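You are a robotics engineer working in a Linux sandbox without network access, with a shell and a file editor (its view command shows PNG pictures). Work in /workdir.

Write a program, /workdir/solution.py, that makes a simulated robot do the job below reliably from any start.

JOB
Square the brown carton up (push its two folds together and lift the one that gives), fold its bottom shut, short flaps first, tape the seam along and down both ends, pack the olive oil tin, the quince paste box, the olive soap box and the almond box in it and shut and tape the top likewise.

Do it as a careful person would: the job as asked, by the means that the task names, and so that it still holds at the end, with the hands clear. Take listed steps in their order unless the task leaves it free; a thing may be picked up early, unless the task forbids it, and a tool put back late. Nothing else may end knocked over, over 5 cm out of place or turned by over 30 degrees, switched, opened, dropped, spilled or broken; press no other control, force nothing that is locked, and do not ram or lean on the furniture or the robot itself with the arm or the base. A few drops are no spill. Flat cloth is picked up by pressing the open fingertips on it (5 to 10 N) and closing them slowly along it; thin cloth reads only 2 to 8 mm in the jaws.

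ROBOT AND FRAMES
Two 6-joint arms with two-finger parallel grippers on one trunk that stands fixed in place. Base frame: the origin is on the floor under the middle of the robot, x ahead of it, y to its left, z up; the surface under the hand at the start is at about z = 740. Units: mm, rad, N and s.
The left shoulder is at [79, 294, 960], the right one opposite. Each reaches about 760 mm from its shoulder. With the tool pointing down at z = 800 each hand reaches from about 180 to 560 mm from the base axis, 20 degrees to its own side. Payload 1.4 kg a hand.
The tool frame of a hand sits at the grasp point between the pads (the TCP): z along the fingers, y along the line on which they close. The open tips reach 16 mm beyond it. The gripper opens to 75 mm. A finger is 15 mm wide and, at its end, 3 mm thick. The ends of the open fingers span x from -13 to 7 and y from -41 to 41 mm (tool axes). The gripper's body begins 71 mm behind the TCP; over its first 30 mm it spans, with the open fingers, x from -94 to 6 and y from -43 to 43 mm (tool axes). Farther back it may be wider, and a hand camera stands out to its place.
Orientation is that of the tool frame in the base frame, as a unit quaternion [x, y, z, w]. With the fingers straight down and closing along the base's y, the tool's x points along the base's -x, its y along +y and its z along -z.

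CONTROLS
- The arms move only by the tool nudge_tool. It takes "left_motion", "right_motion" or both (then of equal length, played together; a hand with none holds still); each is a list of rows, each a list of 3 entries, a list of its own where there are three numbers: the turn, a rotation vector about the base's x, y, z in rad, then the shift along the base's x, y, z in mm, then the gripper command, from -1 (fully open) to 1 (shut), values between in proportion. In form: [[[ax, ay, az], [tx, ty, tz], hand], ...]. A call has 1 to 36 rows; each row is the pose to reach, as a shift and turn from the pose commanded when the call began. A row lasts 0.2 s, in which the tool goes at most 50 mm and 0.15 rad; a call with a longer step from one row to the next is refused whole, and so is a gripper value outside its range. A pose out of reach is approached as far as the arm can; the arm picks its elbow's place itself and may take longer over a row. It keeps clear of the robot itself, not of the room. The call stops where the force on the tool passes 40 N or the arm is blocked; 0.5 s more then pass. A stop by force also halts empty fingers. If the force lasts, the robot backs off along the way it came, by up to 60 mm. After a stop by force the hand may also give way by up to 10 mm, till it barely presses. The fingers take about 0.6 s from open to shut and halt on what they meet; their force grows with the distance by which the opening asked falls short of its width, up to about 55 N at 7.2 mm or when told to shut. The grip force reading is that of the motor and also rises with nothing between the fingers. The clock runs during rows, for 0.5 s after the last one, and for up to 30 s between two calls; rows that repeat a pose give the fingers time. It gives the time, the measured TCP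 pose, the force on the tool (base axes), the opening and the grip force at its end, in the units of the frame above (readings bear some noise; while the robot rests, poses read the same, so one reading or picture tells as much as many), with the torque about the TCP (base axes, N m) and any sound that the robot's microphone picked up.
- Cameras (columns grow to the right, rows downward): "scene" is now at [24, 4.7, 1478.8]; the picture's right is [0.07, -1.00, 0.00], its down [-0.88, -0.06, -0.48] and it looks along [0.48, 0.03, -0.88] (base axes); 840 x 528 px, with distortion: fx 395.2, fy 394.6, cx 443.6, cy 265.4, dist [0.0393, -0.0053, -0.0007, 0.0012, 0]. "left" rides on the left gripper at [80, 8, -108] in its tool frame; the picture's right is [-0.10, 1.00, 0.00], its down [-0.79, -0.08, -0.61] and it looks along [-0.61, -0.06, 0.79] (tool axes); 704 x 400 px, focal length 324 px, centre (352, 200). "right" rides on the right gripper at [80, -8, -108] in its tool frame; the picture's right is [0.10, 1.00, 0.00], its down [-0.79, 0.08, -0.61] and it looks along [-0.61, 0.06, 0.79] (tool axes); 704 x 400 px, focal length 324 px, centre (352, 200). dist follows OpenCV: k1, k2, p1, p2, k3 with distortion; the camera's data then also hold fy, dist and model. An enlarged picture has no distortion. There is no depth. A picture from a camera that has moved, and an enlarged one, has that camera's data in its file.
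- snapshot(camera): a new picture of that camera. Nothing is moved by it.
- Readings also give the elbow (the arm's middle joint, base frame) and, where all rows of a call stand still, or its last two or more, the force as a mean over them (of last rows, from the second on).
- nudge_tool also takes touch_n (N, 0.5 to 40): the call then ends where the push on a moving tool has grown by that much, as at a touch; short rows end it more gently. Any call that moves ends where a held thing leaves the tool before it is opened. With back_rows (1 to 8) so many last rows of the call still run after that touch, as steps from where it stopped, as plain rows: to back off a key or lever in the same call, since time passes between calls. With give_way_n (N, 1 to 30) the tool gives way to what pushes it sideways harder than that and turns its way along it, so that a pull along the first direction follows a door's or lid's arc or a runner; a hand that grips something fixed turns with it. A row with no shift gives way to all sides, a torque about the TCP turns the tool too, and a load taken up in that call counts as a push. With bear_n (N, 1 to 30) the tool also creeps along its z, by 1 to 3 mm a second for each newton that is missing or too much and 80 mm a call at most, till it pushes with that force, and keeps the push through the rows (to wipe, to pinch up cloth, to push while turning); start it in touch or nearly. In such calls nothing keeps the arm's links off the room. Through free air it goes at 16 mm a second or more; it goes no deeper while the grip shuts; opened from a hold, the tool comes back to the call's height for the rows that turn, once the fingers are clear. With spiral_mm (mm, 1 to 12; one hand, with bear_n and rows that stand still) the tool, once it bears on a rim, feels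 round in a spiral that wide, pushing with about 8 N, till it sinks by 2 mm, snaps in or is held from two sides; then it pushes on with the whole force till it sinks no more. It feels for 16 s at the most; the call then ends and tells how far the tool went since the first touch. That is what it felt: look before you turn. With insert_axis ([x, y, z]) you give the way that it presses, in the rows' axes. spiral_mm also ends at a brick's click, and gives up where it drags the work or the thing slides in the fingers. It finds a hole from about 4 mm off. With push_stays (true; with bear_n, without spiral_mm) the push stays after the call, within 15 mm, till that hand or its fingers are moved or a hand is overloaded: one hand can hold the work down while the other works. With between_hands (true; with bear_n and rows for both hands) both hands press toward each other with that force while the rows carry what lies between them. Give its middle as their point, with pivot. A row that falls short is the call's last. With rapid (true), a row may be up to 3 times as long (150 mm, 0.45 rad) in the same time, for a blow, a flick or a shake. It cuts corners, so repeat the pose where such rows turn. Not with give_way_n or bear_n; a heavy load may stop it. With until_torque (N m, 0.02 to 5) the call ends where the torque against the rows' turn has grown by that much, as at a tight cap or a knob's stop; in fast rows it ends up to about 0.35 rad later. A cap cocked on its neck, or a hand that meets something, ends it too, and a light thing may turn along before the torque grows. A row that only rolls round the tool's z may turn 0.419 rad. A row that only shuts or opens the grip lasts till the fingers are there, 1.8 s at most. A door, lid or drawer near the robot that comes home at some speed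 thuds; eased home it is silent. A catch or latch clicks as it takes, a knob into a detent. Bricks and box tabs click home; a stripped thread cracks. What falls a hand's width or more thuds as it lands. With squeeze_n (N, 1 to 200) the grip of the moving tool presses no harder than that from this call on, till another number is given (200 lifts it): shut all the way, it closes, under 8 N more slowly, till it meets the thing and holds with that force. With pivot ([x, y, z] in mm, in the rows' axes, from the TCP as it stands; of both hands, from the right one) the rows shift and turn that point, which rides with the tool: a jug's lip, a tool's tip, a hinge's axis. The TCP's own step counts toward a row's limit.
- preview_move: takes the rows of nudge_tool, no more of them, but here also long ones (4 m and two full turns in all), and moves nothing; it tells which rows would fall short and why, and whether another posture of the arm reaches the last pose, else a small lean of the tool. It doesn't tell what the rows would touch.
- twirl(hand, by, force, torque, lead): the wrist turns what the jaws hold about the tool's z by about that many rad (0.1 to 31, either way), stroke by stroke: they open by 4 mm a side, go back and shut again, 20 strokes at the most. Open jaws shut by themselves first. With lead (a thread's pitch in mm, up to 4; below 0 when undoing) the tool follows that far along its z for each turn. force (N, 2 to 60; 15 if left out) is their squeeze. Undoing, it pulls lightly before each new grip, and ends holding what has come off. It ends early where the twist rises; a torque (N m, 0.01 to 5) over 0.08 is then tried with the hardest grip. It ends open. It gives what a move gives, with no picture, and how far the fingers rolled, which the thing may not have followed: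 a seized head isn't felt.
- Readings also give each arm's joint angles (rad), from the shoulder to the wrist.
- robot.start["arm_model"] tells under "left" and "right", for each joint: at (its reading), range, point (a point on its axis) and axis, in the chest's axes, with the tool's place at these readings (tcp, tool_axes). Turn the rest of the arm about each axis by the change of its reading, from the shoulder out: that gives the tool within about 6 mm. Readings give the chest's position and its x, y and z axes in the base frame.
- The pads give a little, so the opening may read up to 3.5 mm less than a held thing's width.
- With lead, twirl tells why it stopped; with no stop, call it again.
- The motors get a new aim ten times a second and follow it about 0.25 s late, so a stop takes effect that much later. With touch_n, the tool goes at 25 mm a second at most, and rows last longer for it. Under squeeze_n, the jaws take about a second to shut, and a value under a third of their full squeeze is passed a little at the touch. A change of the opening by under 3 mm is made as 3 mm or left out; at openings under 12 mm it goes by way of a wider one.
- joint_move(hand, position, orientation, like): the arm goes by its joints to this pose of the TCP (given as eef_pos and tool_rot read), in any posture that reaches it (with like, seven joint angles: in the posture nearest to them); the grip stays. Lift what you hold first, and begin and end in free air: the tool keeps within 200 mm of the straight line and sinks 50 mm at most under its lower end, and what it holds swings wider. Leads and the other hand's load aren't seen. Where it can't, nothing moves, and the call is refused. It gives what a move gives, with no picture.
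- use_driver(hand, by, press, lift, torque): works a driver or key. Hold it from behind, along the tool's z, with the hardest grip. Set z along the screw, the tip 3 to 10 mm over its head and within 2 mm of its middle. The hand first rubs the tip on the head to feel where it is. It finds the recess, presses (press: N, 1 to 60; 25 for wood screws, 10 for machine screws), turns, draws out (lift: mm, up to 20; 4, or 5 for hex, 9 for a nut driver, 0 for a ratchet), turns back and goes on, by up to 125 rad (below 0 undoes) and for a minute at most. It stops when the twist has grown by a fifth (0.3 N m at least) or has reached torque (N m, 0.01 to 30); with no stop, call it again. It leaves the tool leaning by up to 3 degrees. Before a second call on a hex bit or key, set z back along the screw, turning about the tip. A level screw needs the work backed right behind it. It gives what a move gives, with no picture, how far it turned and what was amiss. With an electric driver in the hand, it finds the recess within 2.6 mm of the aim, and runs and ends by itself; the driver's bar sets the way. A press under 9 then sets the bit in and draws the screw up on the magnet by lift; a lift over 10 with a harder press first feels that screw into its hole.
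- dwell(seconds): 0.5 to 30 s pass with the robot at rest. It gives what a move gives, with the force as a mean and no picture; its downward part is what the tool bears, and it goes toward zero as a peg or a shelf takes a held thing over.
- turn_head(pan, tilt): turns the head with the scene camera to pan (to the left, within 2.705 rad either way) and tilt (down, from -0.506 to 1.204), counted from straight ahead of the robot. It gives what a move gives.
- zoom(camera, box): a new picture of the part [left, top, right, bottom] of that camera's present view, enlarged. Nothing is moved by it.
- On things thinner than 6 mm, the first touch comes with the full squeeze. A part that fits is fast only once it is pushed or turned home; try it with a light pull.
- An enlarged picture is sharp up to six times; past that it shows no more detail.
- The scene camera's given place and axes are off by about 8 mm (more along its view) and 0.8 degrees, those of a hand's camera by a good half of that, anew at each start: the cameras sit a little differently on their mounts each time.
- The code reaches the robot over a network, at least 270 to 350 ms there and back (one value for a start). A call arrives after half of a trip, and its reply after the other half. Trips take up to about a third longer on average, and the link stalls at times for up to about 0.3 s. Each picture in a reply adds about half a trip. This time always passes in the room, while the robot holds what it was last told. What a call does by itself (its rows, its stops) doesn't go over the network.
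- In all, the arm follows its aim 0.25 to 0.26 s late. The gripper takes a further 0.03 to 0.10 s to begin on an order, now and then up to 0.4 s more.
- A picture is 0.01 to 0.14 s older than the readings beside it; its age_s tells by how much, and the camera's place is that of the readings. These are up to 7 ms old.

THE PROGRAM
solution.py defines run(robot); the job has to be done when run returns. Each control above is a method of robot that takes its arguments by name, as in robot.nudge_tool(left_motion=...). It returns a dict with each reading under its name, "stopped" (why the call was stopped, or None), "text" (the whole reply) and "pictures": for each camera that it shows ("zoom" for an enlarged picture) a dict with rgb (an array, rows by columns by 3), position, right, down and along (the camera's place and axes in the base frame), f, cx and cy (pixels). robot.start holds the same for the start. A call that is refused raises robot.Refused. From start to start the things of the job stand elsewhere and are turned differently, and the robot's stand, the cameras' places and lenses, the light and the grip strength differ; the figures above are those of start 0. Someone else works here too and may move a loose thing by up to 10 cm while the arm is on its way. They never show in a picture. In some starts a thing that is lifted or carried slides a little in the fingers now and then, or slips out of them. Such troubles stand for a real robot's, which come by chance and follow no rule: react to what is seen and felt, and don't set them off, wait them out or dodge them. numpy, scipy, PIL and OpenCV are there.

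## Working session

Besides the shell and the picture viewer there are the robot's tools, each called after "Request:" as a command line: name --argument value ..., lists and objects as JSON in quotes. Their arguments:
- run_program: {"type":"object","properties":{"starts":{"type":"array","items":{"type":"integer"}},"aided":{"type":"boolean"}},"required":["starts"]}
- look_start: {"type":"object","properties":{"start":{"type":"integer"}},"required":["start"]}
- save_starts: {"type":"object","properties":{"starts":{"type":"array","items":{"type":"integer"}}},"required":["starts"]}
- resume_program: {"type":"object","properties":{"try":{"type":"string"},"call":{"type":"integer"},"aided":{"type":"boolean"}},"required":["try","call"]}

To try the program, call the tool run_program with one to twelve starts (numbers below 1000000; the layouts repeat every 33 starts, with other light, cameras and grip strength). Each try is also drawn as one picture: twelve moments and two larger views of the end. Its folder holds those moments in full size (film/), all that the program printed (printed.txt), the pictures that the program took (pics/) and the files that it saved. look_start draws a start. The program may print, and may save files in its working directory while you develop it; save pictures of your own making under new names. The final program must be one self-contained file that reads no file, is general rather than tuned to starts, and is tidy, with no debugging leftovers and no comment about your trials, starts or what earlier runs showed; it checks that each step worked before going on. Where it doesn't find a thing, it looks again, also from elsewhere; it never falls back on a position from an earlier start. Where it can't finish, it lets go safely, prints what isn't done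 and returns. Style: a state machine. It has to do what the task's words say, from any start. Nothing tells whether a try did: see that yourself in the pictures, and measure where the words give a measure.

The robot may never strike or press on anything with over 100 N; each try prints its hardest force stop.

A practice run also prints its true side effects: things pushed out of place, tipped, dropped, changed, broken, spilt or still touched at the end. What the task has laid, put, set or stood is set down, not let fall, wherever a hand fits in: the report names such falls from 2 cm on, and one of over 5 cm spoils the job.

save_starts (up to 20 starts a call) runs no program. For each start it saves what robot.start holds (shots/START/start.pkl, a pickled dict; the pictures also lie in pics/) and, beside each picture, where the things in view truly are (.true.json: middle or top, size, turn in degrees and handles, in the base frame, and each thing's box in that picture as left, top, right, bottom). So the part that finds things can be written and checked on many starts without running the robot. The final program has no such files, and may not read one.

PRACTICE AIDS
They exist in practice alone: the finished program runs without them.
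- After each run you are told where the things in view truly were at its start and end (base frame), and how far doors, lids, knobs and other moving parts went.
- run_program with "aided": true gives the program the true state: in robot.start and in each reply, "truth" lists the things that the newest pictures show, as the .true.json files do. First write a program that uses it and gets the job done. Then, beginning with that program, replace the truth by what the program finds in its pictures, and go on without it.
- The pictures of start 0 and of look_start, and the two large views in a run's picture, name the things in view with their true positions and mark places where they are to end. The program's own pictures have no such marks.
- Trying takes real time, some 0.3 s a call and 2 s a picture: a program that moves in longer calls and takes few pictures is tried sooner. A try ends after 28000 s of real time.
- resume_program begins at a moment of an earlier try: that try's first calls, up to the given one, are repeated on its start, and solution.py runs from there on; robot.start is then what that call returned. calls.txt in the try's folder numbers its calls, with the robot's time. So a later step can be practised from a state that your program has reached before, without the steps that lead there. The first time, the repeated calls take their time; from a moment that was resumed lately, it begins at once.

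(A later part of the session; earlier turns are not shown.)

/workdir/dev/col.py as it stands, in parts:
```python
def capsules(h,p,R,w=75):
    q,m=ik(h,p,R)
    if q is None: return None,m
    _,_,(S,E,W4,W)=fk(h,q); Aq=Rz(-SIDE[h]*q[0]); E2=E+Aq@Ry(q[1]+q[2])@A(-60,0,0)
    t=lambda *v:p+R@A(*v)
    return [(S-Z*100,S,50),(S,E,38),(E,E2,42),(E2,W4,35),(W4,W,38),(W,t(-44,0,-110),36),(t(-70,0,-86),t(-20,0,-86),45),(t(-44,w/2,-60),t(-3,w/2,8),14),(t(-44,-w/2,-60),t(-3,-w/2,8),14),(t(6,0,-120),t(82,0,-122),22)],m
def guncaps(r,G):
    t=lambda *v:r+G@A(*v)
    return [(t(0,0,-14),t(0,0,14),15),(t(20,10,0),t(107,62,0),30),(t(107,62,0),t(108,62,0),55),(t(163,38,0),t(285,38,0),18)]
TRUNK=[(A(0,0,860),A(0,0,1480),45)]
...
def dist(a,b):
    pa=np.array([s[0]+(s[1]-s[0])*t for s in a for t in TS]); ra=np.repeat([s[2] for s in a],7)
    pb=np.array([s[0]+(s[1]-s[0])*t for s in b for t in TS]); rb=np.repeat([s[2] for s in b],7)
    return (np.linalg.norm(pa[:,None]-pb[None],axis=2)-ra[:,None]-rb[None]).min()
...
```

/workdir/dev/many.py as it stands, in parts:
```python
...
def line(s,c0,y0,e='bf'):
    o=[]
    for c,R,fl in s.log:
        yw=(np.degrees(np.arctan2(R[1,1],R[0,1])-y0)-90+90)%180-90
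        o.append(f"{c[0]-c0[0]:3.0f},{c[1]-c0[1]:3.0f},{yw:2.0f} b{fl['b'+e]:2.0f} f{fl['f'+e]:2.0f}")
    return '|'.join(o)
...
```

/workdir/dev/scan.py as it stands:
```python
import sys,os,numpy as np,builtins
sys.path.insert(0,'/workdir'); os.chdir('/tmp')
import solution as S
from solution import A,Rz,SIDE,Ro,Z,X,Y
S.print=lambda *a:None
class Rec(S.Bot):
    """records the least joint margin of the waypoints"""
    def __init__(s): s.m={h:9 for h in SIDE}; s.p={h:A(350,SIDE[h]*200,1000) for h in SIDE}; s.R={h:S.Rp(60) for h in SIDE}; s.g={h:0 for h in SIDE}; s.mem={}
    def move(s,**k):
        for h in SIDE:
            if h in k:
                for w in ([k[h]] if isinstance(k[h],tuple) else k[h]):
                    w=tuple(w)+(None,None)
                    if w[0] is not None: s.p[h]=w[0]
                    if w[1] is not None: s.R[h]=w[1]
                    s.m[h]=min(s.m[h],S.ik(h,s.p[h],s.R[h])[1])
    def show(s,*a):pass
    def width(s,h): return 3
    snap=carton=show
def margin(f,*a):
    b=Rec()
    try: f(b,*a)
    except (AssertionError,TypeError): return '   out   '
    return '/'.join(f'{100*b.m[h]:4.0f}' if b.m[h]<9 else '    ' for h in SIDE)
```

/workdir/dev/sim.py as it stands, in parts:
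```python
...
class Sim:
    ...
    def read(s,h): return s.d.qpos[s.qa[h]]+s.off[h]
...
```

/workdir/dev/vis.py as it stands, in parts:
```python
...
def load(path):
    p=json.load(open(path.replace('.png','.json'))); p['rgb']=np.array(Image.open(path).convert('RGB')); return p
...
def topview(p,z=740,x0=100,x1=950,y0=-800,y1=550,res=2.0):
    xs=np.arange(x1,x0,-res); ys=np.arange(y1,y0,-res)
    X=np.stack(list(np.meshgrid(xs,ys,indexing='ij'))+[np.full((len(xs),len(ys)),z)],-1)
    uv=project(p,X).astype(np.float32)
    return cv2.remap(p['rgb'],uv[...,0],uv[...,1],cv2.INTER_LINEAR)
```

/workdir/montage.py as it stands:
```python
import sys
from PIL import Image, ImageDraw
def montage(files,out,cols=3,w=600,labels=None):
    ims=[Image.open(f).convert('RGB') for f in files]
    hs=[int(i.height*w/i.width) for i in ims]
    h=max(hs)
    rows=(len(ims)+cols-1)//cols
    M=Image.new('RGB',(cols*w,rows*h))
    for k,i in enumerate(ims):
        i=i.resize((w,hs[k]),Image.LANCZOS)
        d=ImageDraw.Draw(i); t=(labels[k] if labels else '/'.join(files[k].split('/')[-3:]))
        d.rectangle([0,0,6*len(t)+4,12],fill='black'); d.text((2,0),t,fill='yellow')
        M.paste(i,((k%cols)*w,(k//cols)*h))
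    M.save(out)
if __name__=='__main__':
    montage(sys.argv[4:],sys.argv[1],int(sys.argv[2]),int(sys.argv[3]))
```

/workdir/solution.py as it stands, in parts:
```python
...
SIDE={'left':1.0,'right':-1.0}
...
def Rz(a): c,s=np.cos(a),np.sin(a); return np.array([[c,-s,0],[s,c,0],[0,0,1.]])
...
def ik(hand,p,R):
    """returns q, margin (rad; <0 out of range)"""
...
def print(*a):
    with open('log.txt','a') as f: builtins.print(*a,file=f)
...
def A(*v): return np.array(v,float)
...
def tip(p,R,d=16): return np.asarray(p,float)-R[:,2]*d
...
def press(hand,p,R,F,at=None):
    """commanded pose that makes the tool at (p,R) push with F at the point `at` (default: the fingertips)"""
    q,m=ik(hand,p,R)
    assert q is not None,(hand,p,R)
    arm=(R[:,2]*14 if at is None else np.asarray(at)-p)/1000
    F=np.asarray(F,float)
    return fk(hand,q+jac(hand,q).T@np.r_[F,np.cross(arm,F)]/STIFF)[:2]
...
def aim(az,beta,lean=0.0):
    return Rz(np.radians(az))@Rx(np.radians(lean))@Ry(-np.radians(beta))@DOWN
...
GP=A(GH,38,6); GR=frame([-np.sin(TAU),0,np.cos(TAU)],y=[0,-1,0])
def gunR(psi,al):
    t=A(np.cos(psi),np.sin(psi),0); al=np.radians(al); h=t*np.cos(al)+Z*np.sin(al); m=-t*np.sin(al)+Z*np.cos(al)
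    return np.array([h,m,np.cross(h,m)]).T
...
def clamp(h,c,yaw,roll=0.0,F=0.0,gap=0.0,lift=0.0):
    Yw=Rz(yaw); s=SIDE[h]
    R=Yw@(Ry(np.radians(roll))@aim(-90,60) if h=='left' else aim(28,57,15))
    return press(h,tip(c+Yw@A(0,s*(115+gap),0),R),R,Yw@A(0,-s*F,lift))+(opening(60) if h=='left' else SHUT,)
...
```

View /workdir/m.png

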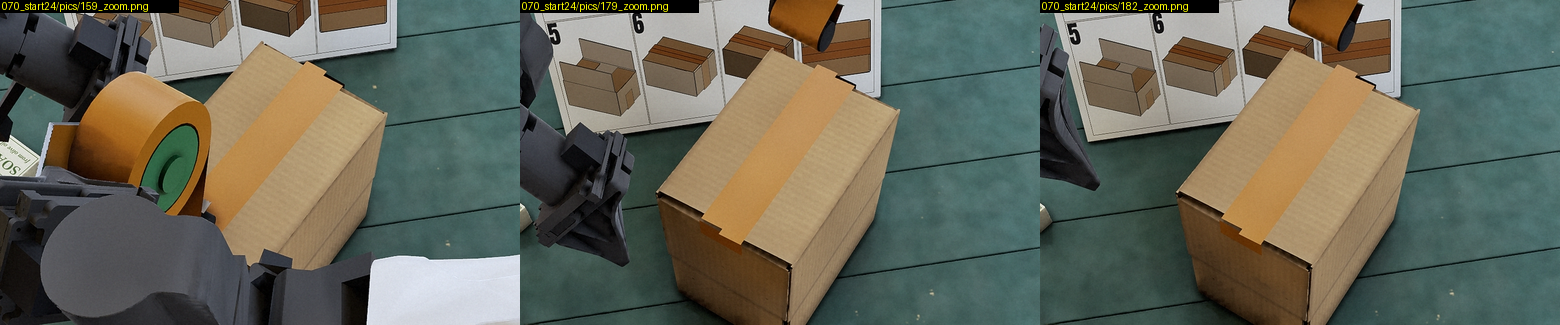

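```bash
cd /workdir; cat dev/tp.py; cat > /tmp/q.py <<'E'
import sys; sys.path.insert(0,'/workdir/dev')
from scan import *
from solution import *
import builtins; print=builtins.print
exec(open('/workdir/dev/col.py').read())
def ev(c,yaw,zt,al):
    Yw=Rz(np.radians(yaw)); O=A(c[0],c[1],zt)
    arm=[];gun=[];m=9
    for y,z,a in [(100,14,al+4),(129,-10,al),(129,-65,al)]:
        G=gunR(np.radians(yaw+90),a); r=O+Yw@A(0,y,z); cs,mm=capsules('right',r+G@GP,G@GR,22); m=min(m,mm)
        if cs is None: return (-99,)
        arm+=cs; gun+=guncaps(r,G)
    t=min(dist(arm[2:],TRUNK),dist(gun,TRUNK))
    best=(-99,)
    for x,y in [(0,0),(0,-40),(35,40),(35,0),(35,-40)]:
      for az in (-90,-110,-130,-150,-170):
        for be in (35,45,55,65):
            R=Yw@aim(az,be); p=tip(O+Yw@A(x,y,0),R); cs,ml=capsules('left',p,R,0)
            if ml<0.25: continue
            pc,Rc=press('left',p,R,-Z*13); cc,mc=capsules('left',pc,Rc,0)
            if mc<0.05: continue
            d1=min(dist(cc,arm),dist(cs,arm)); d2=dist(cs,gun)
            s=min(d1-35,d2-5)
            if s>best[0]: best=(int(s),x,y,az,be,int(d1),int(d2),round(float(ml),2),round(float(m),2),int(t))
    return best
for yaw in (30,45,60,75):
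  for c in [(410,-100),(410,-40),(410,20),(450,-100),(450,-40),(450,20)]:
    for al in (20,36):
        print(yaw,c,al,ev(c,yaw,918,al),ev(c,yaw,845,al))
E
time python3 /tmp/q.py
```

```text
import sys,itertools
exec(open('dev/kin.py').read().split('if __name__')[0]); exec(open('dev/lib.py').read()); exec(open('dev/x.py').read()); exec(open('dev/g.py').read())
PATH=[(-150,-70,88),(-126,0,85),(-100,12,70),(0,12,55),(110,12,40),(125,0,35),(125,-70,35),(130,-70,65)]
def gp(c,yaw,zt,y,z,al,tau,gh=180):
    G=gunR(yaw+np.pi/2,al); r=A(c[0],c[1],zt)+Rz(yaw)@A(0,y,z)
    return r+G@A(gh,38,6),G@frame([-np.sin(tau),0,np.cos(tau)],y=[0,-1,0]),r,G
if __name__=='__main__':
  for tau in (0,15,30):
    print('tau',tau)
    for yaw in (30,45,60,75,90):
        best=[]
        for cx in range(380,561,20):
            for cy in range(-200,161,20):
                m=min(ik('right',*gp((cx,cy),np.radians(yaw),zt,*w,np.radians(tau))[:2])[1] for zt in (918,845) for w in PATH)
                best.append((round(m,2),cx,cy))
        best.sort(reverse=True); ok=[b for b in best if b[0]>0.1]
        print(yaw,len(ok),[tuple(map(float,b)) for b in best[:4]], ok and (min(b[1] for b in ok),max(b[1] for b in ok),min(b[2] for b in ok),max(b[2] for b in ok)))
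30 (410, -100) 20 (-26, 35, 40, -110, 55, 8, -11, 0.9, 0.35, 14) (-7, 35, 40, -110, 45, 27, -2, 1.02, 0.35, 4)
30 (410, -100) 36 (-29, 35, 40, -130, 65, 5, -4, 0.49, 0.46, 27) (-13, 35, 40, -130, 65, 21, -4, 0.49, 0.46, 27)
30 (410, -40) 20 (-43, 35, 40, -90, 45, -6, -38, 1.15, 0.34, 3) (-33, 35, 40, -110, 45, 1, -2, 0.96, 0.34, 1)
30 (410, -40) 36 (-43, 35, 40, -110, 45, -8, -22, 0.96, 0.44, 21) (-30, 35, 40, -110, 45, 4, -22, 0.96, 0.44, 21)
30 (410, 20) 20 (-80, 35, 40, -90, 65, -45, -56, 0.68, 0.33, 1) (-84, 35, 40, -110, 65, -49, -15, 0.56, 0.33, -4)
30 (410, 20) 36 (-53, 35, 40, -90, 45, -18, -48, 1.04, 0.42, 16) (-51, 35, 40, -110, 55, -16, -21, 0.72, 0.42, 11)
30 (450, -100) 20 (-28, 35, 40, -110, 55, 6, -11, 0.87, 0.43, 35) (-7, 35, 40, -110, 45, 37, -2, 0.99, 0.43, 29)
30 (450, -100) 36 (-44, 35, 40, -130, 65, -9, -10, 0.47, 0.55, 53) (-18, 35, 40, -130, 65, 16, -4, 0.47, 0.55, 55)
30 (450, -40) 20 (-36, 35, 40, -110, 55, -1, -11, 0.79, 0.41, 22) (-19, 35, 40, -110, 45, 15, -2, 0.93, 0.41, 22)
30 (450, -40) 36 (-48, 35, 40, -110, 45, -13, -22, 0.93, 0.52, 44) (-26, 35, 40, -110, 35, 8, -13, 0.96, 0.52, 40)
30 (450, 20) 20 (-62, 35, 40, -90, 65, -27, -57, 0.84, 0.4, 19) (-52, 0, 0, -90, 35, -17, -44, 1.19, 0.4, 16)
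30 (450, 20) 36 (-56, 35, 40, -110, 55, -21, -21, 0.7, 0.49, 34) (-44, 35, 40, -90, 35, -9, -37, 1.18, 0.49, 32)
45 (410, -100) 20 (24, 35, 40, -150, 65, 59, 33, 0.45, 0.48, -26) (31, 35, 0, -150, 65, 66, 45, 0.47, 0.26, -30)
45 (410, -100) 36 (27, 35, 0, -150, 65, 63, 32, 0.47, 0.62, -1) (35, 35, 0, -150, 65, 70, 44, 0.47, 0.52, -2)
45 (410, -40) 20 (-16, 35, 40, -130, 65, 18, 8, 0.61, 0.49, -26) (-13, 35, 40, -130, 65, 21, 13, 0.61, 0.44, -26)
45 (410, -40) 36 (-3, 35, 40, -150, 65, 31, 7, 0.41, 0.61, -3) (2, 35, 40, -150, 65, 37, 16, 0.41, 0.61, -3)
45 (410, 20) 20 (-65, 35, 40, -110, 65, -30, -12, 0.67, 0.49, -21) (-67, 35, 40, -130, 65, -32, -8, 0.5, 0.49, -22)
45 (410, 20) 36 (-35, 35, 40, -110, 45, 0, -22, 1.02, 0.6, -4) (-35, 35, 40, -110, 45, 0, -22, 0.86, 0.6, -1)
45 (450, -100) 20 (13, 35, 40, -150, 65, 48, 28, 0.44, 0.5, 5) (28, 35, 40, -150, 65, 67, 33, 0.44, 0.23, 2)
45 (450, -100) 36 (13, 35, 0, -150, 65, 51, 18, 0.45, 0.72, 32) (20, 35, 0, -150, 65, 55, 33, 0.45, 0.48, 32)
45 (450, -40) 20 (-16, 35, 40, -130, 65, 18, 13, 0.58, 0.58, 2) (0, 35, 40, -130, 65, 34, 13, 0.58, 0.41, -1)
45 (450, -40) 36 (-9, 35, 40, -130, 65, 35, -4, 0.58, 0.71, 28) (-2, 35, 0, -130, 65, 32, 22, 0.61, 0.62, 26)
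45 (450, 20) 20 (-50, 35, 40, -110, 65, -15, -12, 0.78, 0.57, 0) (-42, 35, 40, -130, 65, -7, 13, 0.49, 0.57, -1)
45 (450, 20) 36 (-33, 35, 40, -110, 45, 1, -22, 1.03, 0.69, 21) (-28, 35, 40, -130, 65, 6, -4, 0.49, 0.69, 23)
60 (410, -100) 20 (79, 35, -40, -150, 55, 126, 84, 0.78, 0.32, -34) (94, 35, -40, -170, 65, 129, 109, 0.43, -0.1, -36)
60 (410, -100) 36 (72, 35, -40, -170, 65, 107, 98, 0.43, 0.35, 8) (84, 35, -40, -170, 65, 119, 98, 0.43, 0.24, 4)
60 (410, -40) 20 (67, 35, -40, -150, 65, 104, 72, 0.57, 0.41, -52) (67, 35, 0, -170, 65, 104, 72, 0.4, 0.1, -58)
60 (410, -40) 36 (63, 35, -40, -150, 65, 98, 76, 0.57, 0.57, -17) (71, 35, -40, -150, 65, 111, 76, 0.57, 0.39, -22)
60 (410, 20) 20 (14, 35, 40, -150, 65, 49, 19, 0.46, 0.52, -45) (10, 35, 40, -150, 65, 47, 15, 0.46, 0.28, -52)
60 (410, 20) 36 (32, 35, 0, -150, 65, 69, 37, 0.48, 0.81, -21) (33, 35, 0, -150, 65, 69, 38, 0.48, 0.51, -20)
60 (450, -100) 20 (78, 35, -40, -150, 65, 118, 83, 0.62, 0.28, -6) (79, 35, -40, -150, 55, 130, 84, 0.76, -0.14, -8)
60 (450, -100) 36 (64, 35, -40, -150, 65, 99, 76, 0.62, 0.36, 38) (70, 35, -40, -150, 65, 105, 76, 0.62, 0.25, 35)
60 (450, -40) 20 (55, 35, -40, -150, 65, 93, 60, 0.54, 0.38, -18) (66, 35, -40, -150, 65, 101, 72, 0.54, 0.07, -21)
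60 (450, -40) 36 (54, 35, -40, -150, 65, 89, 67, 0.54, 0.58, 19) (65, 35, -40, -150, 65, 100, 72, 0.54, 0.37, 16)
60 (450, 20) 20 (14, 35, 40, -150, 65, 49, 20, 0.45, 0.5, -17) (13, 35, 40, -150, 65, 48, 24, 0.45, 0.25, -20)
60 (450, 20) 36 (24, 35, 0, -150, 65, 61, 29, 0.46, 0.79, 11) (30, 35, 0, -150, 65, 65, 36, 0.46, 0.5, 11)
75 (410, -100) 20 (104, 35, -40, -170, 65, 196, 109, 0.56, -0.05, -17) (104, 35, -40, -170, 65, 206, 109, 0.56, -0.72, -39)
75 (410, -100) 36 (93, 35, -40, -170, 65, 171, 98, 0.56, 0.08, 21) (93, 35, -40, -170, 65, 177, 98, 0.56, -0.12, 18)
75 (410, -40) 20 (104, 35, -40, -170, 65, 166, 109, 0.49, 0.18, -48) (104, 35, -40, -170, 65, 180, 109, 0.49, -0.32, -52)
75 (410, -40) 36 (93, 35, -40, -170, 65, 161, 98, 0.49, 0.24, -4) (93, 35, -40, -170, 65, 171, 98, 0.49, 0.11, -7)
75 (410, 20) 20 (88, 35, -40, -170, 65, 123, 109, 0.43, 0.3, -48) (94, 35, -40, -170, 65, 129, 109, 0.43, -0.08, -51)
75 (410, 20) 36 (89, 35, -40, -170, 65, 124, 98, 0.43, 0.45, -6) (93, 35, -40, -170, 65, 137, 98, 0.43, 0.28, -11)
75 (450, -100) 20 (104, 35, -40, -170, 65, 179, 109, 0.54, -0.07, 10) (104, 35, -40, -170, 65, 195, 109, 0.54, -0.81, -20)
75 (450, -100) 36 (93, 35, -40, -170, 65, 163, 98, 0.54, 0.09, 53) (93, 35, -40, -170, 65, 168, 98, 0.54, -0.1, 51)
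75 (450, -40) 20 (104, 35, -40, -170, 65, 155, 109, 0.48, 0.16, -10) (104, 35, -40, -170, 65, 172, 109, 0.48, -0.36, -12)
75 (450, -40) 36 (93, 35, -40, -170, 65, 148, 98, 0.48, 0.25, 33) (93, 35, -40, -170, 65, 161, 98, 0.48, 0.13, 31)
75 (450, 20) 20 (82, 35, -40, -170, 65, 117, 109, 0.43, 0.28, -16) (101, 35, -40, -170, 65, 136, 107, 0.43, -0.11, -18)
75 (450, 20) 36 (82, 35, -40, -170, 65, 117, 98, 0.43, 0.46, 28) (93, 35, -40, -170, 65, 135, 98, 0.43, 0.28, 25)
real	0m34.986s
user	0m31.989s
sys	0m3.006s
```

```bash
cd /workdir; ls shots/0 shots/0/pics; python3 - <<'E'
import json,glob
for i in range(33):
    f=glob.glob(f'shots/{i}/pics/*scene*.true.json')[0]
    t=json.load(open(f)); t=t if isinstance(t,list) else t['things']
    d={x['name']:x for x in t}
    l=d.get('leaflet'); g=d.get('green tape gun') or [x for x in t if 'gun' in x['name']]
    if isinstance(g,list): g=g[0] if g else None
    print(i,l and (l['centre'],l['size'],l['yaw'],l['tilt']), g and (g['centre'],g['yaw']), d['brown carton']['centre'],d['brown carton']['yaw'])
E
cat dev/vis.py
```

```text
shots/0:
pics
start.pkl

shots/0/pics:
000_left.json
000_left.png
000_left.true.json
000_right.json
000_right.png
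000_right.true.json
000_scene.json
000_scene.png
000_scene.true.json
0 None None [480.0, -108.0, 742.0] -97.0
1 None None [496.0, -195.0, 742.0] -76.0
2 None None [550.0, -276.0, 742.0] -129.0
3 None None [448.0, -93.0, 742.0] -65.0
4 None None [379.0, -308.0, 742.0] -71.0
import numpy as np, cv2, json, pickle
from PIL import Image
def load(path):
    p=json.load(open(path.replace('.png','.json'))); p['rgb']=np.array(Image.open(path).convert('RGB')); return p
def project(p,X):
    d=np.asarray(X,float)-np.array(p['position'])
    z=d@np.array(p['along']); x=d@np.array(p['right'])/z; y=d@np.array(p['down'])/z
    if p.get('dist'):
        k1,k2,p1,p2,k3=p['dist']; r=x*x+y*y; s=1+k1*r+k2*r*r+k3*r**3
        x,y=x*s+2*p1*x*y+p2*(r+2*x*x), y*s+p1*(r+2*y*y)+2*p2*x*y
        x=np.where(r>4,1e3,x)
    x=np.where(z>0,x,1e3)
    return np.stack([p['cx']+p['f']*x,p['cy']+p.get('fy',p['f'])*y],-1)
def ray(p,uv):
    uv=np.asarray(uv,float).reshape(-1,1,2)
    K=np.array([[p['f'],0,p['cx']],[0,p.get('fy',p['f']),p['cy']],[0,0,1]])
    n=cv2.undistortPoints(uv,K,np.array(p.get('dist') or [0,0,0,0,0],float)).reshape(-1,2)
    return n[:,:1]*p['right']+n[:,1:]*p['down']+np.array(p['along'])
def onplane(p,uv,z):
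    d=ray(p,uv); o=np.array(p['position']); return o+d*((z-o[2])/d[:,2:])
def topview(p,z=740,x0=100,x1=950,y0=-800,y1=550,res=2.0):
    xs=np.arange(x1,x0,-res); ys=np.arange(y1,y0,-res)
    X=np.stack(list(np.meshgrid(xs,ys,indexing='ij'))+[np.full((len(xs),len(ys)),z)],-1)
    uv=project(p,X).astype(np.float32)
    return cv2.remap(p['rgb'],uv[...,0],uv[...,1],cv2.INTER_LINEAR)Traceback (most recent call last):
  File "<stdin>", line 8, in <module>
KeyError: 'brown carton'
```

```bash
cd /workdir; python3 montage.py m.png 4 480 $(for i in 0 1 2 3 4 5 6 7 8 9 10 11; do ls shots/$i/pics/*scene.png; done)
```

```text
(no output)
```

View /workdir/m.png

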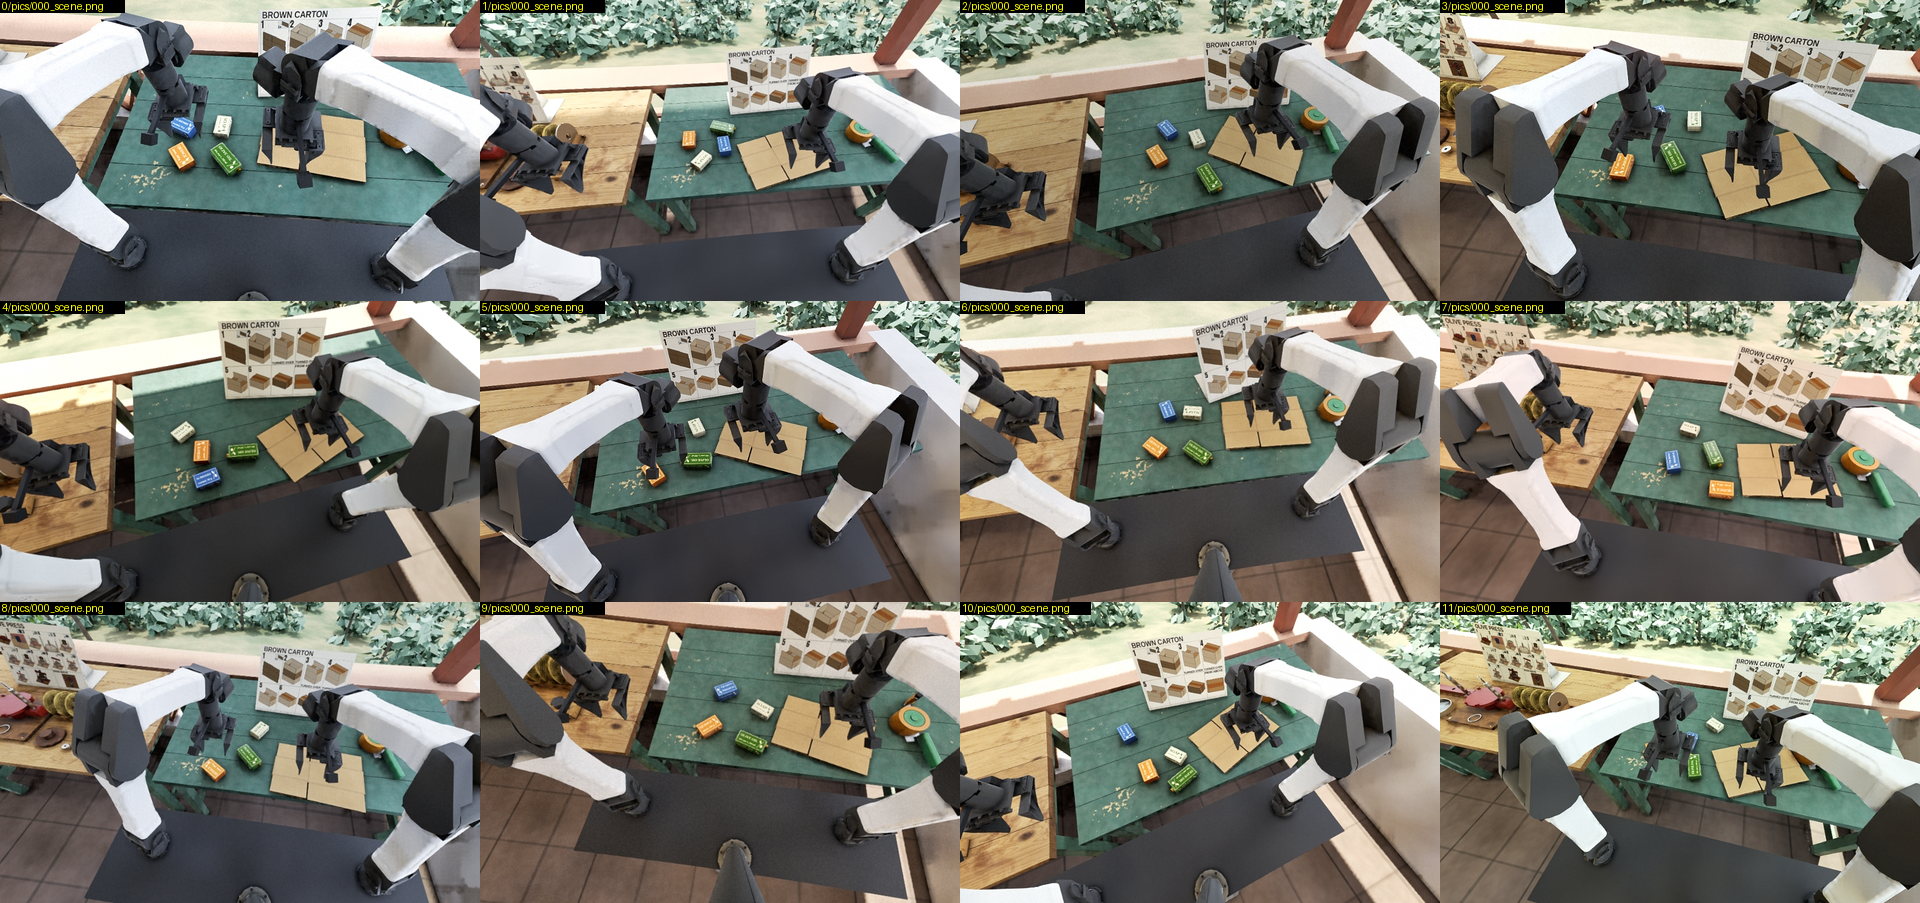

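```bash
cd /workdir; python3 - <<'E'
import json,glob
for f in glob.glob('runs/*/pics/*.true.json')+glob.glob('shots/*/pics/*.true.json'):
    t=json.load(open(f)); t=t if isinstance(t,list) else t['things']
    for x in t:
        if x['name']=='leaflet': print(f,x); break
E
grep -h leaflet runs/*/*.txt | head -3 | cut -c1-300; ls runs/070_start24
```

```text
['brown carton', 'olive oil tin', 'brown carton inside', 'quince paste box', 'olive soap box', 'almond box', 'green tape gun', 'brown carton left bottom flap', 'brown carton front bottom flap', 'brown carton left wall', 'brown carton left top flap', 'brown carton front top flap', 'brown carton back 
calls.txt
film
film.png
log.txt
mark_273.7.pkl
mark_294.8.pkl
pics
printed.txt
solution.py
```

```bash
cd /workdir; python3 - <<'E'
import sys,glob; sys.path.insert(0,'dev')
from vis import *
ims=[]
for i in range(0,33):
    p=load(f'shots/{i}/pics/000_scene.png'); im=topview(p,740,150,950,-750,550,4.0).copy()
    for x in (200,400,600,800): cv2.line(im,(0,int((950-x)/4)),(10,int((950-x)/4)),(255,0,0),1); cv2.line(im,(0,int((950-x)/4)),(im.shape[1],int((950-x)/4)),(255,0,0),1) if x in (600,) else None
    cv2.line(im,(int(550/4),0),(int(550/4),200),(255,0,0),1)
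    cv2.putText(im,str(i),(5,15),0,0.5,(255,255,0),2); ims.append(im)
ims+=[ims[0]*0]*3
Image.fromarray(np.vstack([np.hstack(ims[k:k+6]) for k in range(0,36,6)])).save('m.png')
E
```

```text
(no output)
```

View /workdir/m.png

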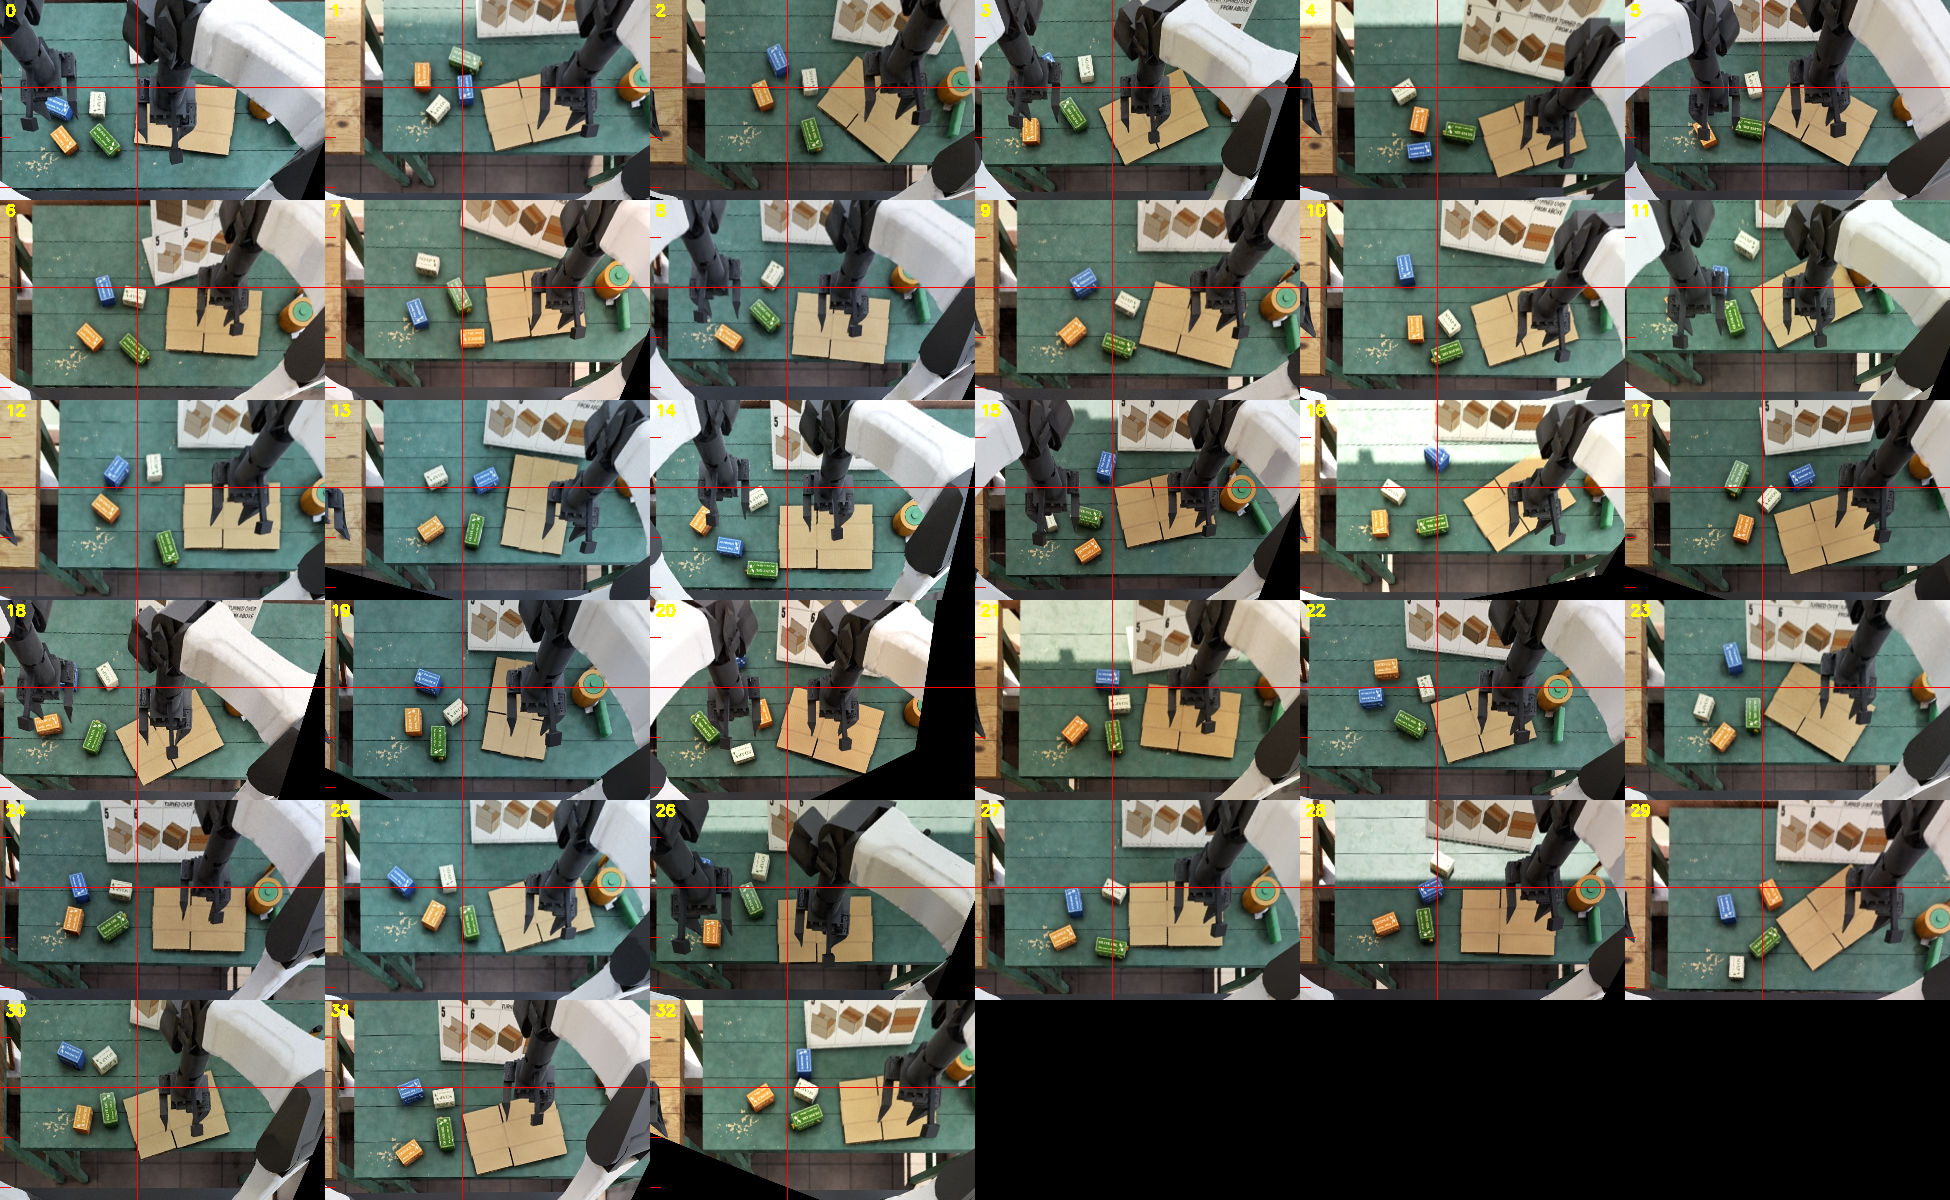

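```bash
cd /workdir; for r in 067 068 069; do echo "== $r"; sed -n '/^def run/,$p' runs/${r}_start24/solution.py; done; cat runs/069_start24/log.txt | cut -c1-170
```

```text
== 067
def run(robot):
    b=Bot(robot); restore(b,'058'); b.snap(); c,yaw=where(b)
    put=carton_tools(c,yaw,916.5)
    def hold(y,Fy=0,F=14,z=4): return put('left',A(0,y,z),aim(-90,50),(0,-Fy,-F),75)
    b.move(right=jpath(b,'right',A(420,-260,1020),Rp(50))); b.move(left=[hold(70,0,0,4),hold(70,0,0,70),hold(160,0,0,70)],speed=100); b.snap(); c,yaw=where(b)
    swivel(b,c,yaw,A(440,-65),np.radians(45),885); c,yaw=where(b); mark(b,'swivel')
    put=carton_tools(c,yaw,916.5)
    b.move(left=[hold(150,0,0,75),hold(20,0,0,75),hold(20,0,0,45),hold(20,0,6,8),hold(20,0,16)],speed=100,hold=1)
    b.move(right=jpath(b,'right',A(380,-330,1050),Rp(60)))
    gun_pick(b,A(520,-512),np.radians(15)); b.snap(); c,yaw=where(b)
    at=tape_tools(c,yaw,918)
    b.move(right=jpath(b,'right',*at(-190,30,80),12),turn=0.5,hold=2); gshow(b,'swung')
    b.move(right=at(-150,-55,88),hold=2); look(b,'before'); mark(b,'gun')
== 068
def run(robot):
    b=Bot(robot); restore(b,'067'); b.snap(); c,yaw=where(b)
    put=carton_tools(c,yaw,916.5)
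    def hold(y,Fy=0,F=14,z=4):
        w=put('left',A(0,y,z),aim(-90,38),(0,-Fy,-F),75); print('lead',w[0]-put('left',A(0,y,z),aim(-90,38),(0,0,0),75)[0]); return w
    def side(y,Fy=0,F=14,z=4,x=58): return put('left',A(x,y,z),aim(-150,50),(0,-Fy,-F),0)
    b.move(left=[hold(20,0,0,55),hold(20,0,6,8),hold(20)],speed=100,hold=1)
    at0=tape_tools(c,yaw,918)
    def at(y,z,al,F=(0,0,0)): return at0(y,z,al,F,x=6)
    b.move(right=at(-128,-66,88),speed=60,hold=1); look(b,'near',0)
    b.move(right=at(-126,-66,88,(0,6,0)),left=hold(20,6),speed=60,hold=1); look(b,'wall',0)
    b.move(right=at(-126,-22,88,(0,6,3.5)),speed=50,hold=1); look(b,'up',0)
    b.move(right=[at(-126,-8,86,(0,3,3.5)),at(-126,8,84,(0,2,3))],left=hold(20,3),speed=50,hold=1); look(b,'edge',0)
    b.move(right=[at(-114,13,80,(0,3,0)),at(-108,12,76,(0,3.5,-8))],speed=60,hold=1); look(b,'over')
    b.move(right=at(-50,12,68,(0,3.5,-8)),speed=50,hold=1); look(b,'top'); mark(b,'top')
    b.move(left=[hold(20,0,0),hold(60,0,0,50),side(70,0,0,40),side(70,0,0,10),side(70,3,12)],speed=100,hold=1); look(b,'side'); mark(b,'side')
    b.move(right=at(20,12,58,(0,3.5,-8)),speed=50,hold=1); look(b,'top')
    b.move(right=at(95,12,42,(0,3.5,-8)),speed=50,hold=1); look(b,'top'); mark(b,'end')
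== 069
def run(robot):
    b=Bot(robot); restore(b,'067'); b.snap(); c,yaw=where(b)
    put=carton_tools(c,yaw,916.5)
    def hold(y,Fy=0,F=14,z=4): return put('left',A(0,y,z),aim(-90,45),(0,-Fy,-F),75)
    def side(y,Fy=0,F=14,z=4,x=60): return put('left',A(x,y,z),aim(-150,52),(0,-Fy,-F),0)
    b.move(left=[hold(150,0,0,75),hold(75,0,0,75),hold(75,0,0,45),hold(75,0,6,8),hold(75)],speed=100,hold=1)
    b.move(right=jpath(b,'right',A(380,-330,1050),Rp(60)))
    gun_pick(b,A(520,-512),np.radians(15)); b.snap(); c,yaw=where(b); put=carton_tools(c,yaw,916.5)
    at0=tape_tools(c,yaw,918)
    def at(y,z,al,F=(0,0,0)): return at0(y,z,al,F,x=4)
    b.move(right=jpath(b,'right',*at(-190,30,80),12),turn=0.5,hold=2); gshow(b,'swung')
    b.move(right=at(-150,-55,88),hold=2); look(b,'before',0); mark(b,'gun')
    b.move(right=at(-128,-66,88),speed=60,hold=1); look(b,'near',0)
    b.move(right=at(-126,-66,88,(0,6,0)),left=hold(75,6),speed=60,hold=1); look(b,'wall',0)
    b.move(right=at(-126,-22,88,(0,6,2.5)),speed=50,hold=1); look(b,'up',0)
    b.move(right=[at(-126,-8,86,(0,3,2.5)),at(-126,8,84,(0,2,2))],left=hold(75,3),speed=50,hold=1); look(b,'edge',0)
    b.move(right=[at(-118,13,82,(0,1,0)),at(-112,12,80,(0,1,-8))],speed=60,hold=1); look(b,'over',0)
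    b.move(right=at(-50,12,74,(0,2,-8)),speed=50,hold=1); look(b,'top'); mark(b,'top')
    b.move(left=[hold(75,0,0),hold(100,0,0,40),side(70,0,0,40),side(60,0,0,10),side(60,2,12)],speed=100,hold=1); look(b,'side'); mark(b,'side')
    b.move(right=at(20,12,58,(0,2,-8)),speed=50,hold=1); look(b,'top')
    b.move(right=at(95,12,42,(0,2,-8)),speed=50,hold=1); look(b,'top'); mark(b,'end')
restored 067_start24/mark_195.4.pkl 195.7
misalign 0.22 (array([-0.7,  0.9,  1.5,  0.6,  1.3,  2. ]), np.float64(0.05092119058220401))
[ 485.7 -534.7  763. ]
at t213 r p[ 486.1 -534.5  761.5] e[ 7.5 -1.  11.3] a[-1.4  0.8 -0.5] F[-0.2  0.   0.3] w74.2
shut t216 r p[ 489.2 -539.2  764.2] e[10.6 -5.7 14. ] a[-1.6 -0.7 -0.7] F[-0.1 -0.1  1.9] w21.8
up t218 r p[ 489.5 -533.6  860.6] e[-11.    2.7 -25.1] a[ 0.2  6.3 -0.7] F[-0.8  0.4 -6. ] w21.8
up t218 roller[ 666.9 -484.7  862.6] al65.1 k[  -2.2   -0.1 -100. ] F[-0.8  0.4 -6. ] T[-1.8  1.6 -0.4] w21.8
{'name': 'green tape gun', 'centre': [517.0, -502.0, 862.0], 'size': [307.0, 125.0, 58.0], 'yaw': 25.0, 'tilt': 2, 'foot_top_z': [826.0, 898.0], 'handles': [[440.0, -558.
swung t231 roller[ 582.2 -195.5  947.4] al81.1 k[70.3 71.1  0.1] F[ 2.5  0.1 -4. ] T[ 1.   1.1 -0.4] w21.8
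before t233 roller[ 553.3 -166.2  873. ] al88.4 k[69.4 71.9  1.7] F[ 2.4 -0.  -2.4] T[0.3 0.7 0.6] w21.8
     c[383.0, -124.0, 866.0] y-44.0 t90 lbf=94 lw=87 fbf=90 bbf=90 bw=93 ltf=0 rbf=93 rw=87 ftf=0
    gun [   6.  -149.   -45.7] 89 90 off [-5.2  2.8 -0.7] L [-0.5  0.6 15.2] R [ 1.6 -1.7 -2.4]
MARK gun t 232.9
near t235 roller[ 539.  -153.6  854.9] al88.4 k[69.2 72.1  0.7] F[ 4.1 -0.9 -4.1] T[0.4 0.6 0.4] w21.8
     c[383.0, -124.0, 866.0] y-44.0 t90 lbf=94 lw=87 fbf=90 bbf=90 bw=93 rbf=93 ltf=0 rw=87 ftf=0
    gun [   6.2 -130.6  -64.6] 89 90 off [-4.2  2.2 -1.5] L [-0.8  0.2 14.9] R [ 2.2 -3.6 -4.1]
wall t238 roller[ 534.7 -149.1  855.5] al89.0 k[69.  72.4  1.2] F[10.2 -5.1 -4.1] T[-6.4 -6.9  1. ] w21.8
     c[384.0, -124.0, 866.0] y-44.0 t90 lbf=94 lw=87 fbf=90 bbf=90 bw=93 rbf=93 ltf=0 rw=87 ftf=0
    gun [   4.  -130.4  -64.4] 88 90 off [-6.  -4.6 -1.9] L [-0.5  6.2 15.4] R [  3.4 -10.9  -4.1]
  >> ['heard: rip']
up t240 roller[ 537.2 -146.6  903.1] al89.0 k[69.5 71.8  2.5] F[ 4.  -4.4 -6.8] T[-7.2 -7.4 -0.5] w21.8
     c[384.0, -124.0, 866.0] y-44.0 t90 lbf=94 lw=87 fbf=90 bbf=90 bw=93 ltf=0 rbf=93 ftf=0 rw=87
    gun [   8.2 -129.7  -16.1] 89 91 off [-5.2 -3.8 -1.2] L [ 0.1  7.4 14.9] R [-0.4 -5.9 -6.8]
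  >> ['heard: rip']
edge t243 roller[ 527.8 -131.6  935.9] al86.5 k[66.6 74.5  3.5] F[-0.2  0.1 -6.7] T[ 0.1 -1.  -0.4] w21.8
     c[384.0, -124.0, 866.0] y-44.0 t90 lbf=94 lw=87 fbf=90 bbf=90 bw=93 ltf=0 rbf=93 ftf=0 rw=87
    gun [  12.4 -107.2   15.3] 87 91 off [-5.3  1.6 -2.6] L [ 0.3  3.5 14.5] R [-0.1  0.2 -6.7]
  >> ['heard: rip']
over t246 roller[ 514.4 -132.3  932.4] al83.1 k[68.5 72.8  0.6] F[ 2.4 -0.4  5.1] T[1.  1.5 0.6] w21.8
     c[384.0, -123.0, 866.0] y-44.0 t90 lbf=94 lw=87 fbf=90 bbf=90 bw=93 ltf=0 rbf=93 ftf=0 rw=87
    gun [  3.1 -99.8  15.4] 83 90 off [-4.1  0.5  1. ] L [ 0.8  3.9 14.1] R [ 1.4 -2.   5.1]
  >> ['heard: rip, rip']
top t249 roller[468.3 -84.6 933.3] al77.1 k[67.4 73.9  1. ] F[ 2.4 -0.4  5.7] T[-0.7 -0.6  0.4] w21.8
     c[384.0, -123.0, 866.0] y-44.0 t90 lbf=94 lw=87 fbf=90 bbf=90 bw=93 ltf=0 rbf=93 ftf=0 rw=87
    gun [  4.4 -35.   15.1] 77 90 off [-5.1 -1.1 -0.2] L [ 0.1  2.9 15. ] R [ 1.4 -2.   5.7]
MARK top t 249.4
side t256 roller[467.5 -84.2 933.3] al77.2 k[67.4 73.9  0.9] F[ 2.2 -0.5  4.7] T[-0.7 -0.2  0.1] w21.8
     c[384.0, -123.0, 866.0] y-44.0 t90 bbf=90 lbf=94 bw=93 lw=87 fbf=90 rbf=93 ltf=0 rw=87 ftf=0
    gun [  4.4 -35.   15.1] 77 90 off [-4.8 -1.9 -0.2] L [-1.2  2.9 10.2] R [ 1.2 -1.9  4.7]
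MARK side t 255.8
  >> ['heard: rip, rip']
top t260 roller[419.3 -29.7 934. ] al61.2 k[66.3 74.8  2. ] F[1.4 1.2 5.7] T[-3.9  0.3  0.1] w21.8
     c[384.0, -123.0, 866.0] y-44.0 t90 bbf=90 lbf=94 bw=93 lw=87 fbf=90 rbf=93 ltf=0 rw=87 ftf=0
    gun [ 8.6 35.4 14.9] 60 90 off [-6.2 -4.  -1.2] L [ 0.1  0.6 12.1] R [ 1.8 -0.2  5.7]
  >> ['heard: rip, rip']
top t265 roller[369.7  20.4 932.9] al45.4 k[66.6 74.5  3.1] F[ 1.  -4.   3.1] T[-5.3 -4.   0.3] w21.8
     c[384.0, -123.0, 866.0] y-44.0 t90 bbf=90 lbf=94 bw=93 lw=87 fbf=90 rbf=93 ltf=0 rw=87 ftf=0
    gun [ 10.8 105.2  13.6] 44 91 off [-5.6 -4.7 -1.2] L [-1.3 -0.3  9.5] R [-2.2 -3.5  3.1]
MARK end t 264.6
```

```bash
cd /workdir; cat > /tmp/q.py <<'E'
import sys; sys.path.insert(0,'/workdir/dev')
from scan import *
from solution import *
import builtins; print=builtins.print
exec(open('/workdir/dev/col.py').read())
PATH=[(-165,30,80),(-150,-55,88),(-128,-66,88),(-126,8,84),(-50,12,74),(60,12,50),(110,12,40),(129,-10,36),(129,-68,36),(130,-68,60)]
def ev(c,yaw,zt):
    Yw=Rz(np.radians(yaw)); O=A(c[0],c[1],zt); ms=[]; G_=[]
    for y,z,a in PATH:
        G=gunR(np.radians(yaw+90),a); r=O+Yw@A(0,y,z); cs,mm=capsules('right',r+G@GP,G@GR,22); ms.append(int(mm*100)); G_.append((cs,guncaps(r,G)))
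    if any(g[0] is None for g in G_): return ms
    t=min(min(dist(a[2:],TRUNK),dist(g,TRUNK)) for a,g in G_)
    def holder(x,y,az,be,w,idx):
        R=Yw@aim(az,be); p=tip(O+Yw@A(x,y,0),R); cs,ml=capsules('left',p,R,w)
        if cs is None: return None
        pc,Rc=press('left',p,R,-Z*14); cc,mc=capsules('left',pc,Rc,w)
        return int(ml*100),int(min(min(dist(cc,G_[i][0]),dist(cs,G_[i][0])) for i in idx)),int(min(dist(cs,G_[i][1]) for i in idx)),int(np.linalg.norm(pc-p))
    cl=[int(100*ik(h,*clamp(h,A(c[0],c[1],zt-33),np.radians(yaw))[:2])[1]) for h in SIDE]
    return min(ms[:4]),min(ms[4:]),int(t),'astride',holder(0,75,-90,45,75,range(5)),'side',holder(15,-20,-155,55,0,range(6,10)),'clamp',cl
for yaw in (52,58,64):
  for c in [(420,-80),(420,-50),(440,-80),(440,-50),(460,-80),(460,-50)]:
    for zt in (918,845):
        try: print(yaw,c,zt,ev(c,yaw,zt))
        except AssertionError: print(yaw,c,zt,'out')
E
time python3 /tmp/q.py
```

```text
52 (420, -80) 918 (67, 60, 0, 'astride', (105, 84, 77, 101), 'side', (65, 67, 39, 88), 'clamp', [53, 48])
52 (420, -80) 845 (67, 41, -4, 'astride', (90, 84, 77, 103), 'side', (65, 78, 45, 91), 'clamp', [44, 52])
52 (420, -50) 918 (73, 70, -3, 'astride', (96, 84, 77, 99), 'side', (62, 56, 25, 83), 'clamp', [43, 52])
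52 (420, -50) 845 (73, 47, -6, 'astride', (80, 84, 77, 101), 'side', (62, 60, 32, 85), 'clamp', [34, 52])
52 (440, -80) 918 (67, 61, 17, 'astride', (111, 84, 77, 103), 'side', (63, 54, 33, 89), 'clamp', [57, 39])
52 (440, -80) 845 (67, 40, 14, 'astride', (96, 84, 77, 105), 'side', (64, 70, 42, 92), 'clamp', [49, 52])
52 (440, -50) 918 (73, 72, 12, 'astride', (101, 84, 77, 101), 'side', (60, 49, 17, 84), 'clamp', [48, 52])
52 (440, -50) 845 (73, 46, 11, 'astride', (86, 84, 77, 103), 'side', (62, 54, 27, 87), 'clamp', [40, 52])
52 (460, -80) 918 (67, 62, 34, 'astride', (117, 84, 77, 105), 'side', (46, 37, 28, 91), 'clamp', [62, 29])
52 (460, -80) 845 (67, 39, 32, 'astride', (102, 84, 77, 107), 'side', (63, 62, 32, 94), 'clamp', [55, 52])
52 (460, -50) 918 (73, 74, 29, 'astride', (107, 84, 77, 103), 'side', (49, 31, 13, 86), 'clamp', [54, 42])
52 (460, -50) 845 (73, 45, 28, 'astride', (92, 84, 77, 105), 'side', (61, 45, 17, 89), 'clamp', [45, 52])
58 (420, -80) 918 (59, 46, 0, 'astride', (108, 84, 77, 98), 'side', (70, 85, 45, 93), 'clamp', [57, 21])
58 (420, -80) 845 (59, 32, -5, 'astride', (93, 84, 77, 100), 'side', (70, 100, 45, 95), 'clamp', [49, 44])
58 (420, -50) 918 (65, 57, -6, 'astride', (98, 84, 77, 97), 'side', (67, 84, 45, 87), 'clamp', [47, 34])
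58 (420, -50) 845 (65, 38, -11, 'astride', (82, 84, 77, 99), 'side', (67, 96, 45, 89), 'clamp', [38, 51])
58 (440, -80) 918 (59, 46, 17, 'astride', (114, 84, 77, 101), 'side', (69, 78, 45, 94), 'clamp', [61, 7])
58 (440, -80) 845 (59, 30, 13, 'astride', (98, 84, 77, 103), 'side', (69, 93, 45, 97), 'clamp', [53, 33])
58 (440, -50) 918 (65, 58, 12, 'astride', (103, 84, 77, 99), 'side', (66, 76, 45, 88), 'clamp', [51, 21])
58 (440, -50) 845 (65, 36, 8, 'astride', (88, 84, 77, 101), 'side', (66, 90, 45, 91), 'clamp', [43, 45])
58 (460, -80) 918 out
58 (460, -80) 845 (59, 30, 32, 'astride', (104, 84, 77, 105), 'side', (68, 85, 45, 98), 'clamp', [58, 14])
58 (460, -50) 918 out
58 (460, -50) 845 (64, 36, 27, 'astride', (94, 84, 77, 103), 'side', (65, 83, 45, 93), 'clamp', [48, 29])
64 (420, -80) 918 (51, 32, 16, 'astride', (113, 84, 77, 95), 'side', (76, 100, 45, 98), 'clamp', [64, -17])
64 (420, -80) 845 (51, 22, 12, 'astride', (98, 84, 77, 97), 'side', (76, 107, 45, 100), 'clamp', [56, 14])
64 (420, -50) 918 (57, 43, 0, 'astride', (102, 84, 77, 93), 'side', (73, 97, 45, 92), 'clamp', [54, -1])
64 (420, -50) 845 (57, 28, -4, 'astride', (86, 84, 77, 95), 'side', (73, 107, 45, 94), 'clamp', [45, 26])
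64 (440, -80) 918 out
64 (440, -80) 845 out
64 (440, -50) 918 out
64 (440, -50) 845 out
64 (460, -80) 918 out
64 (460, -80) 845 out
64 (460, -50) 918 out
64 (460, -50) 845 out
real	0m0.842s
user	0m0.958s
sys	0m0.060s
```

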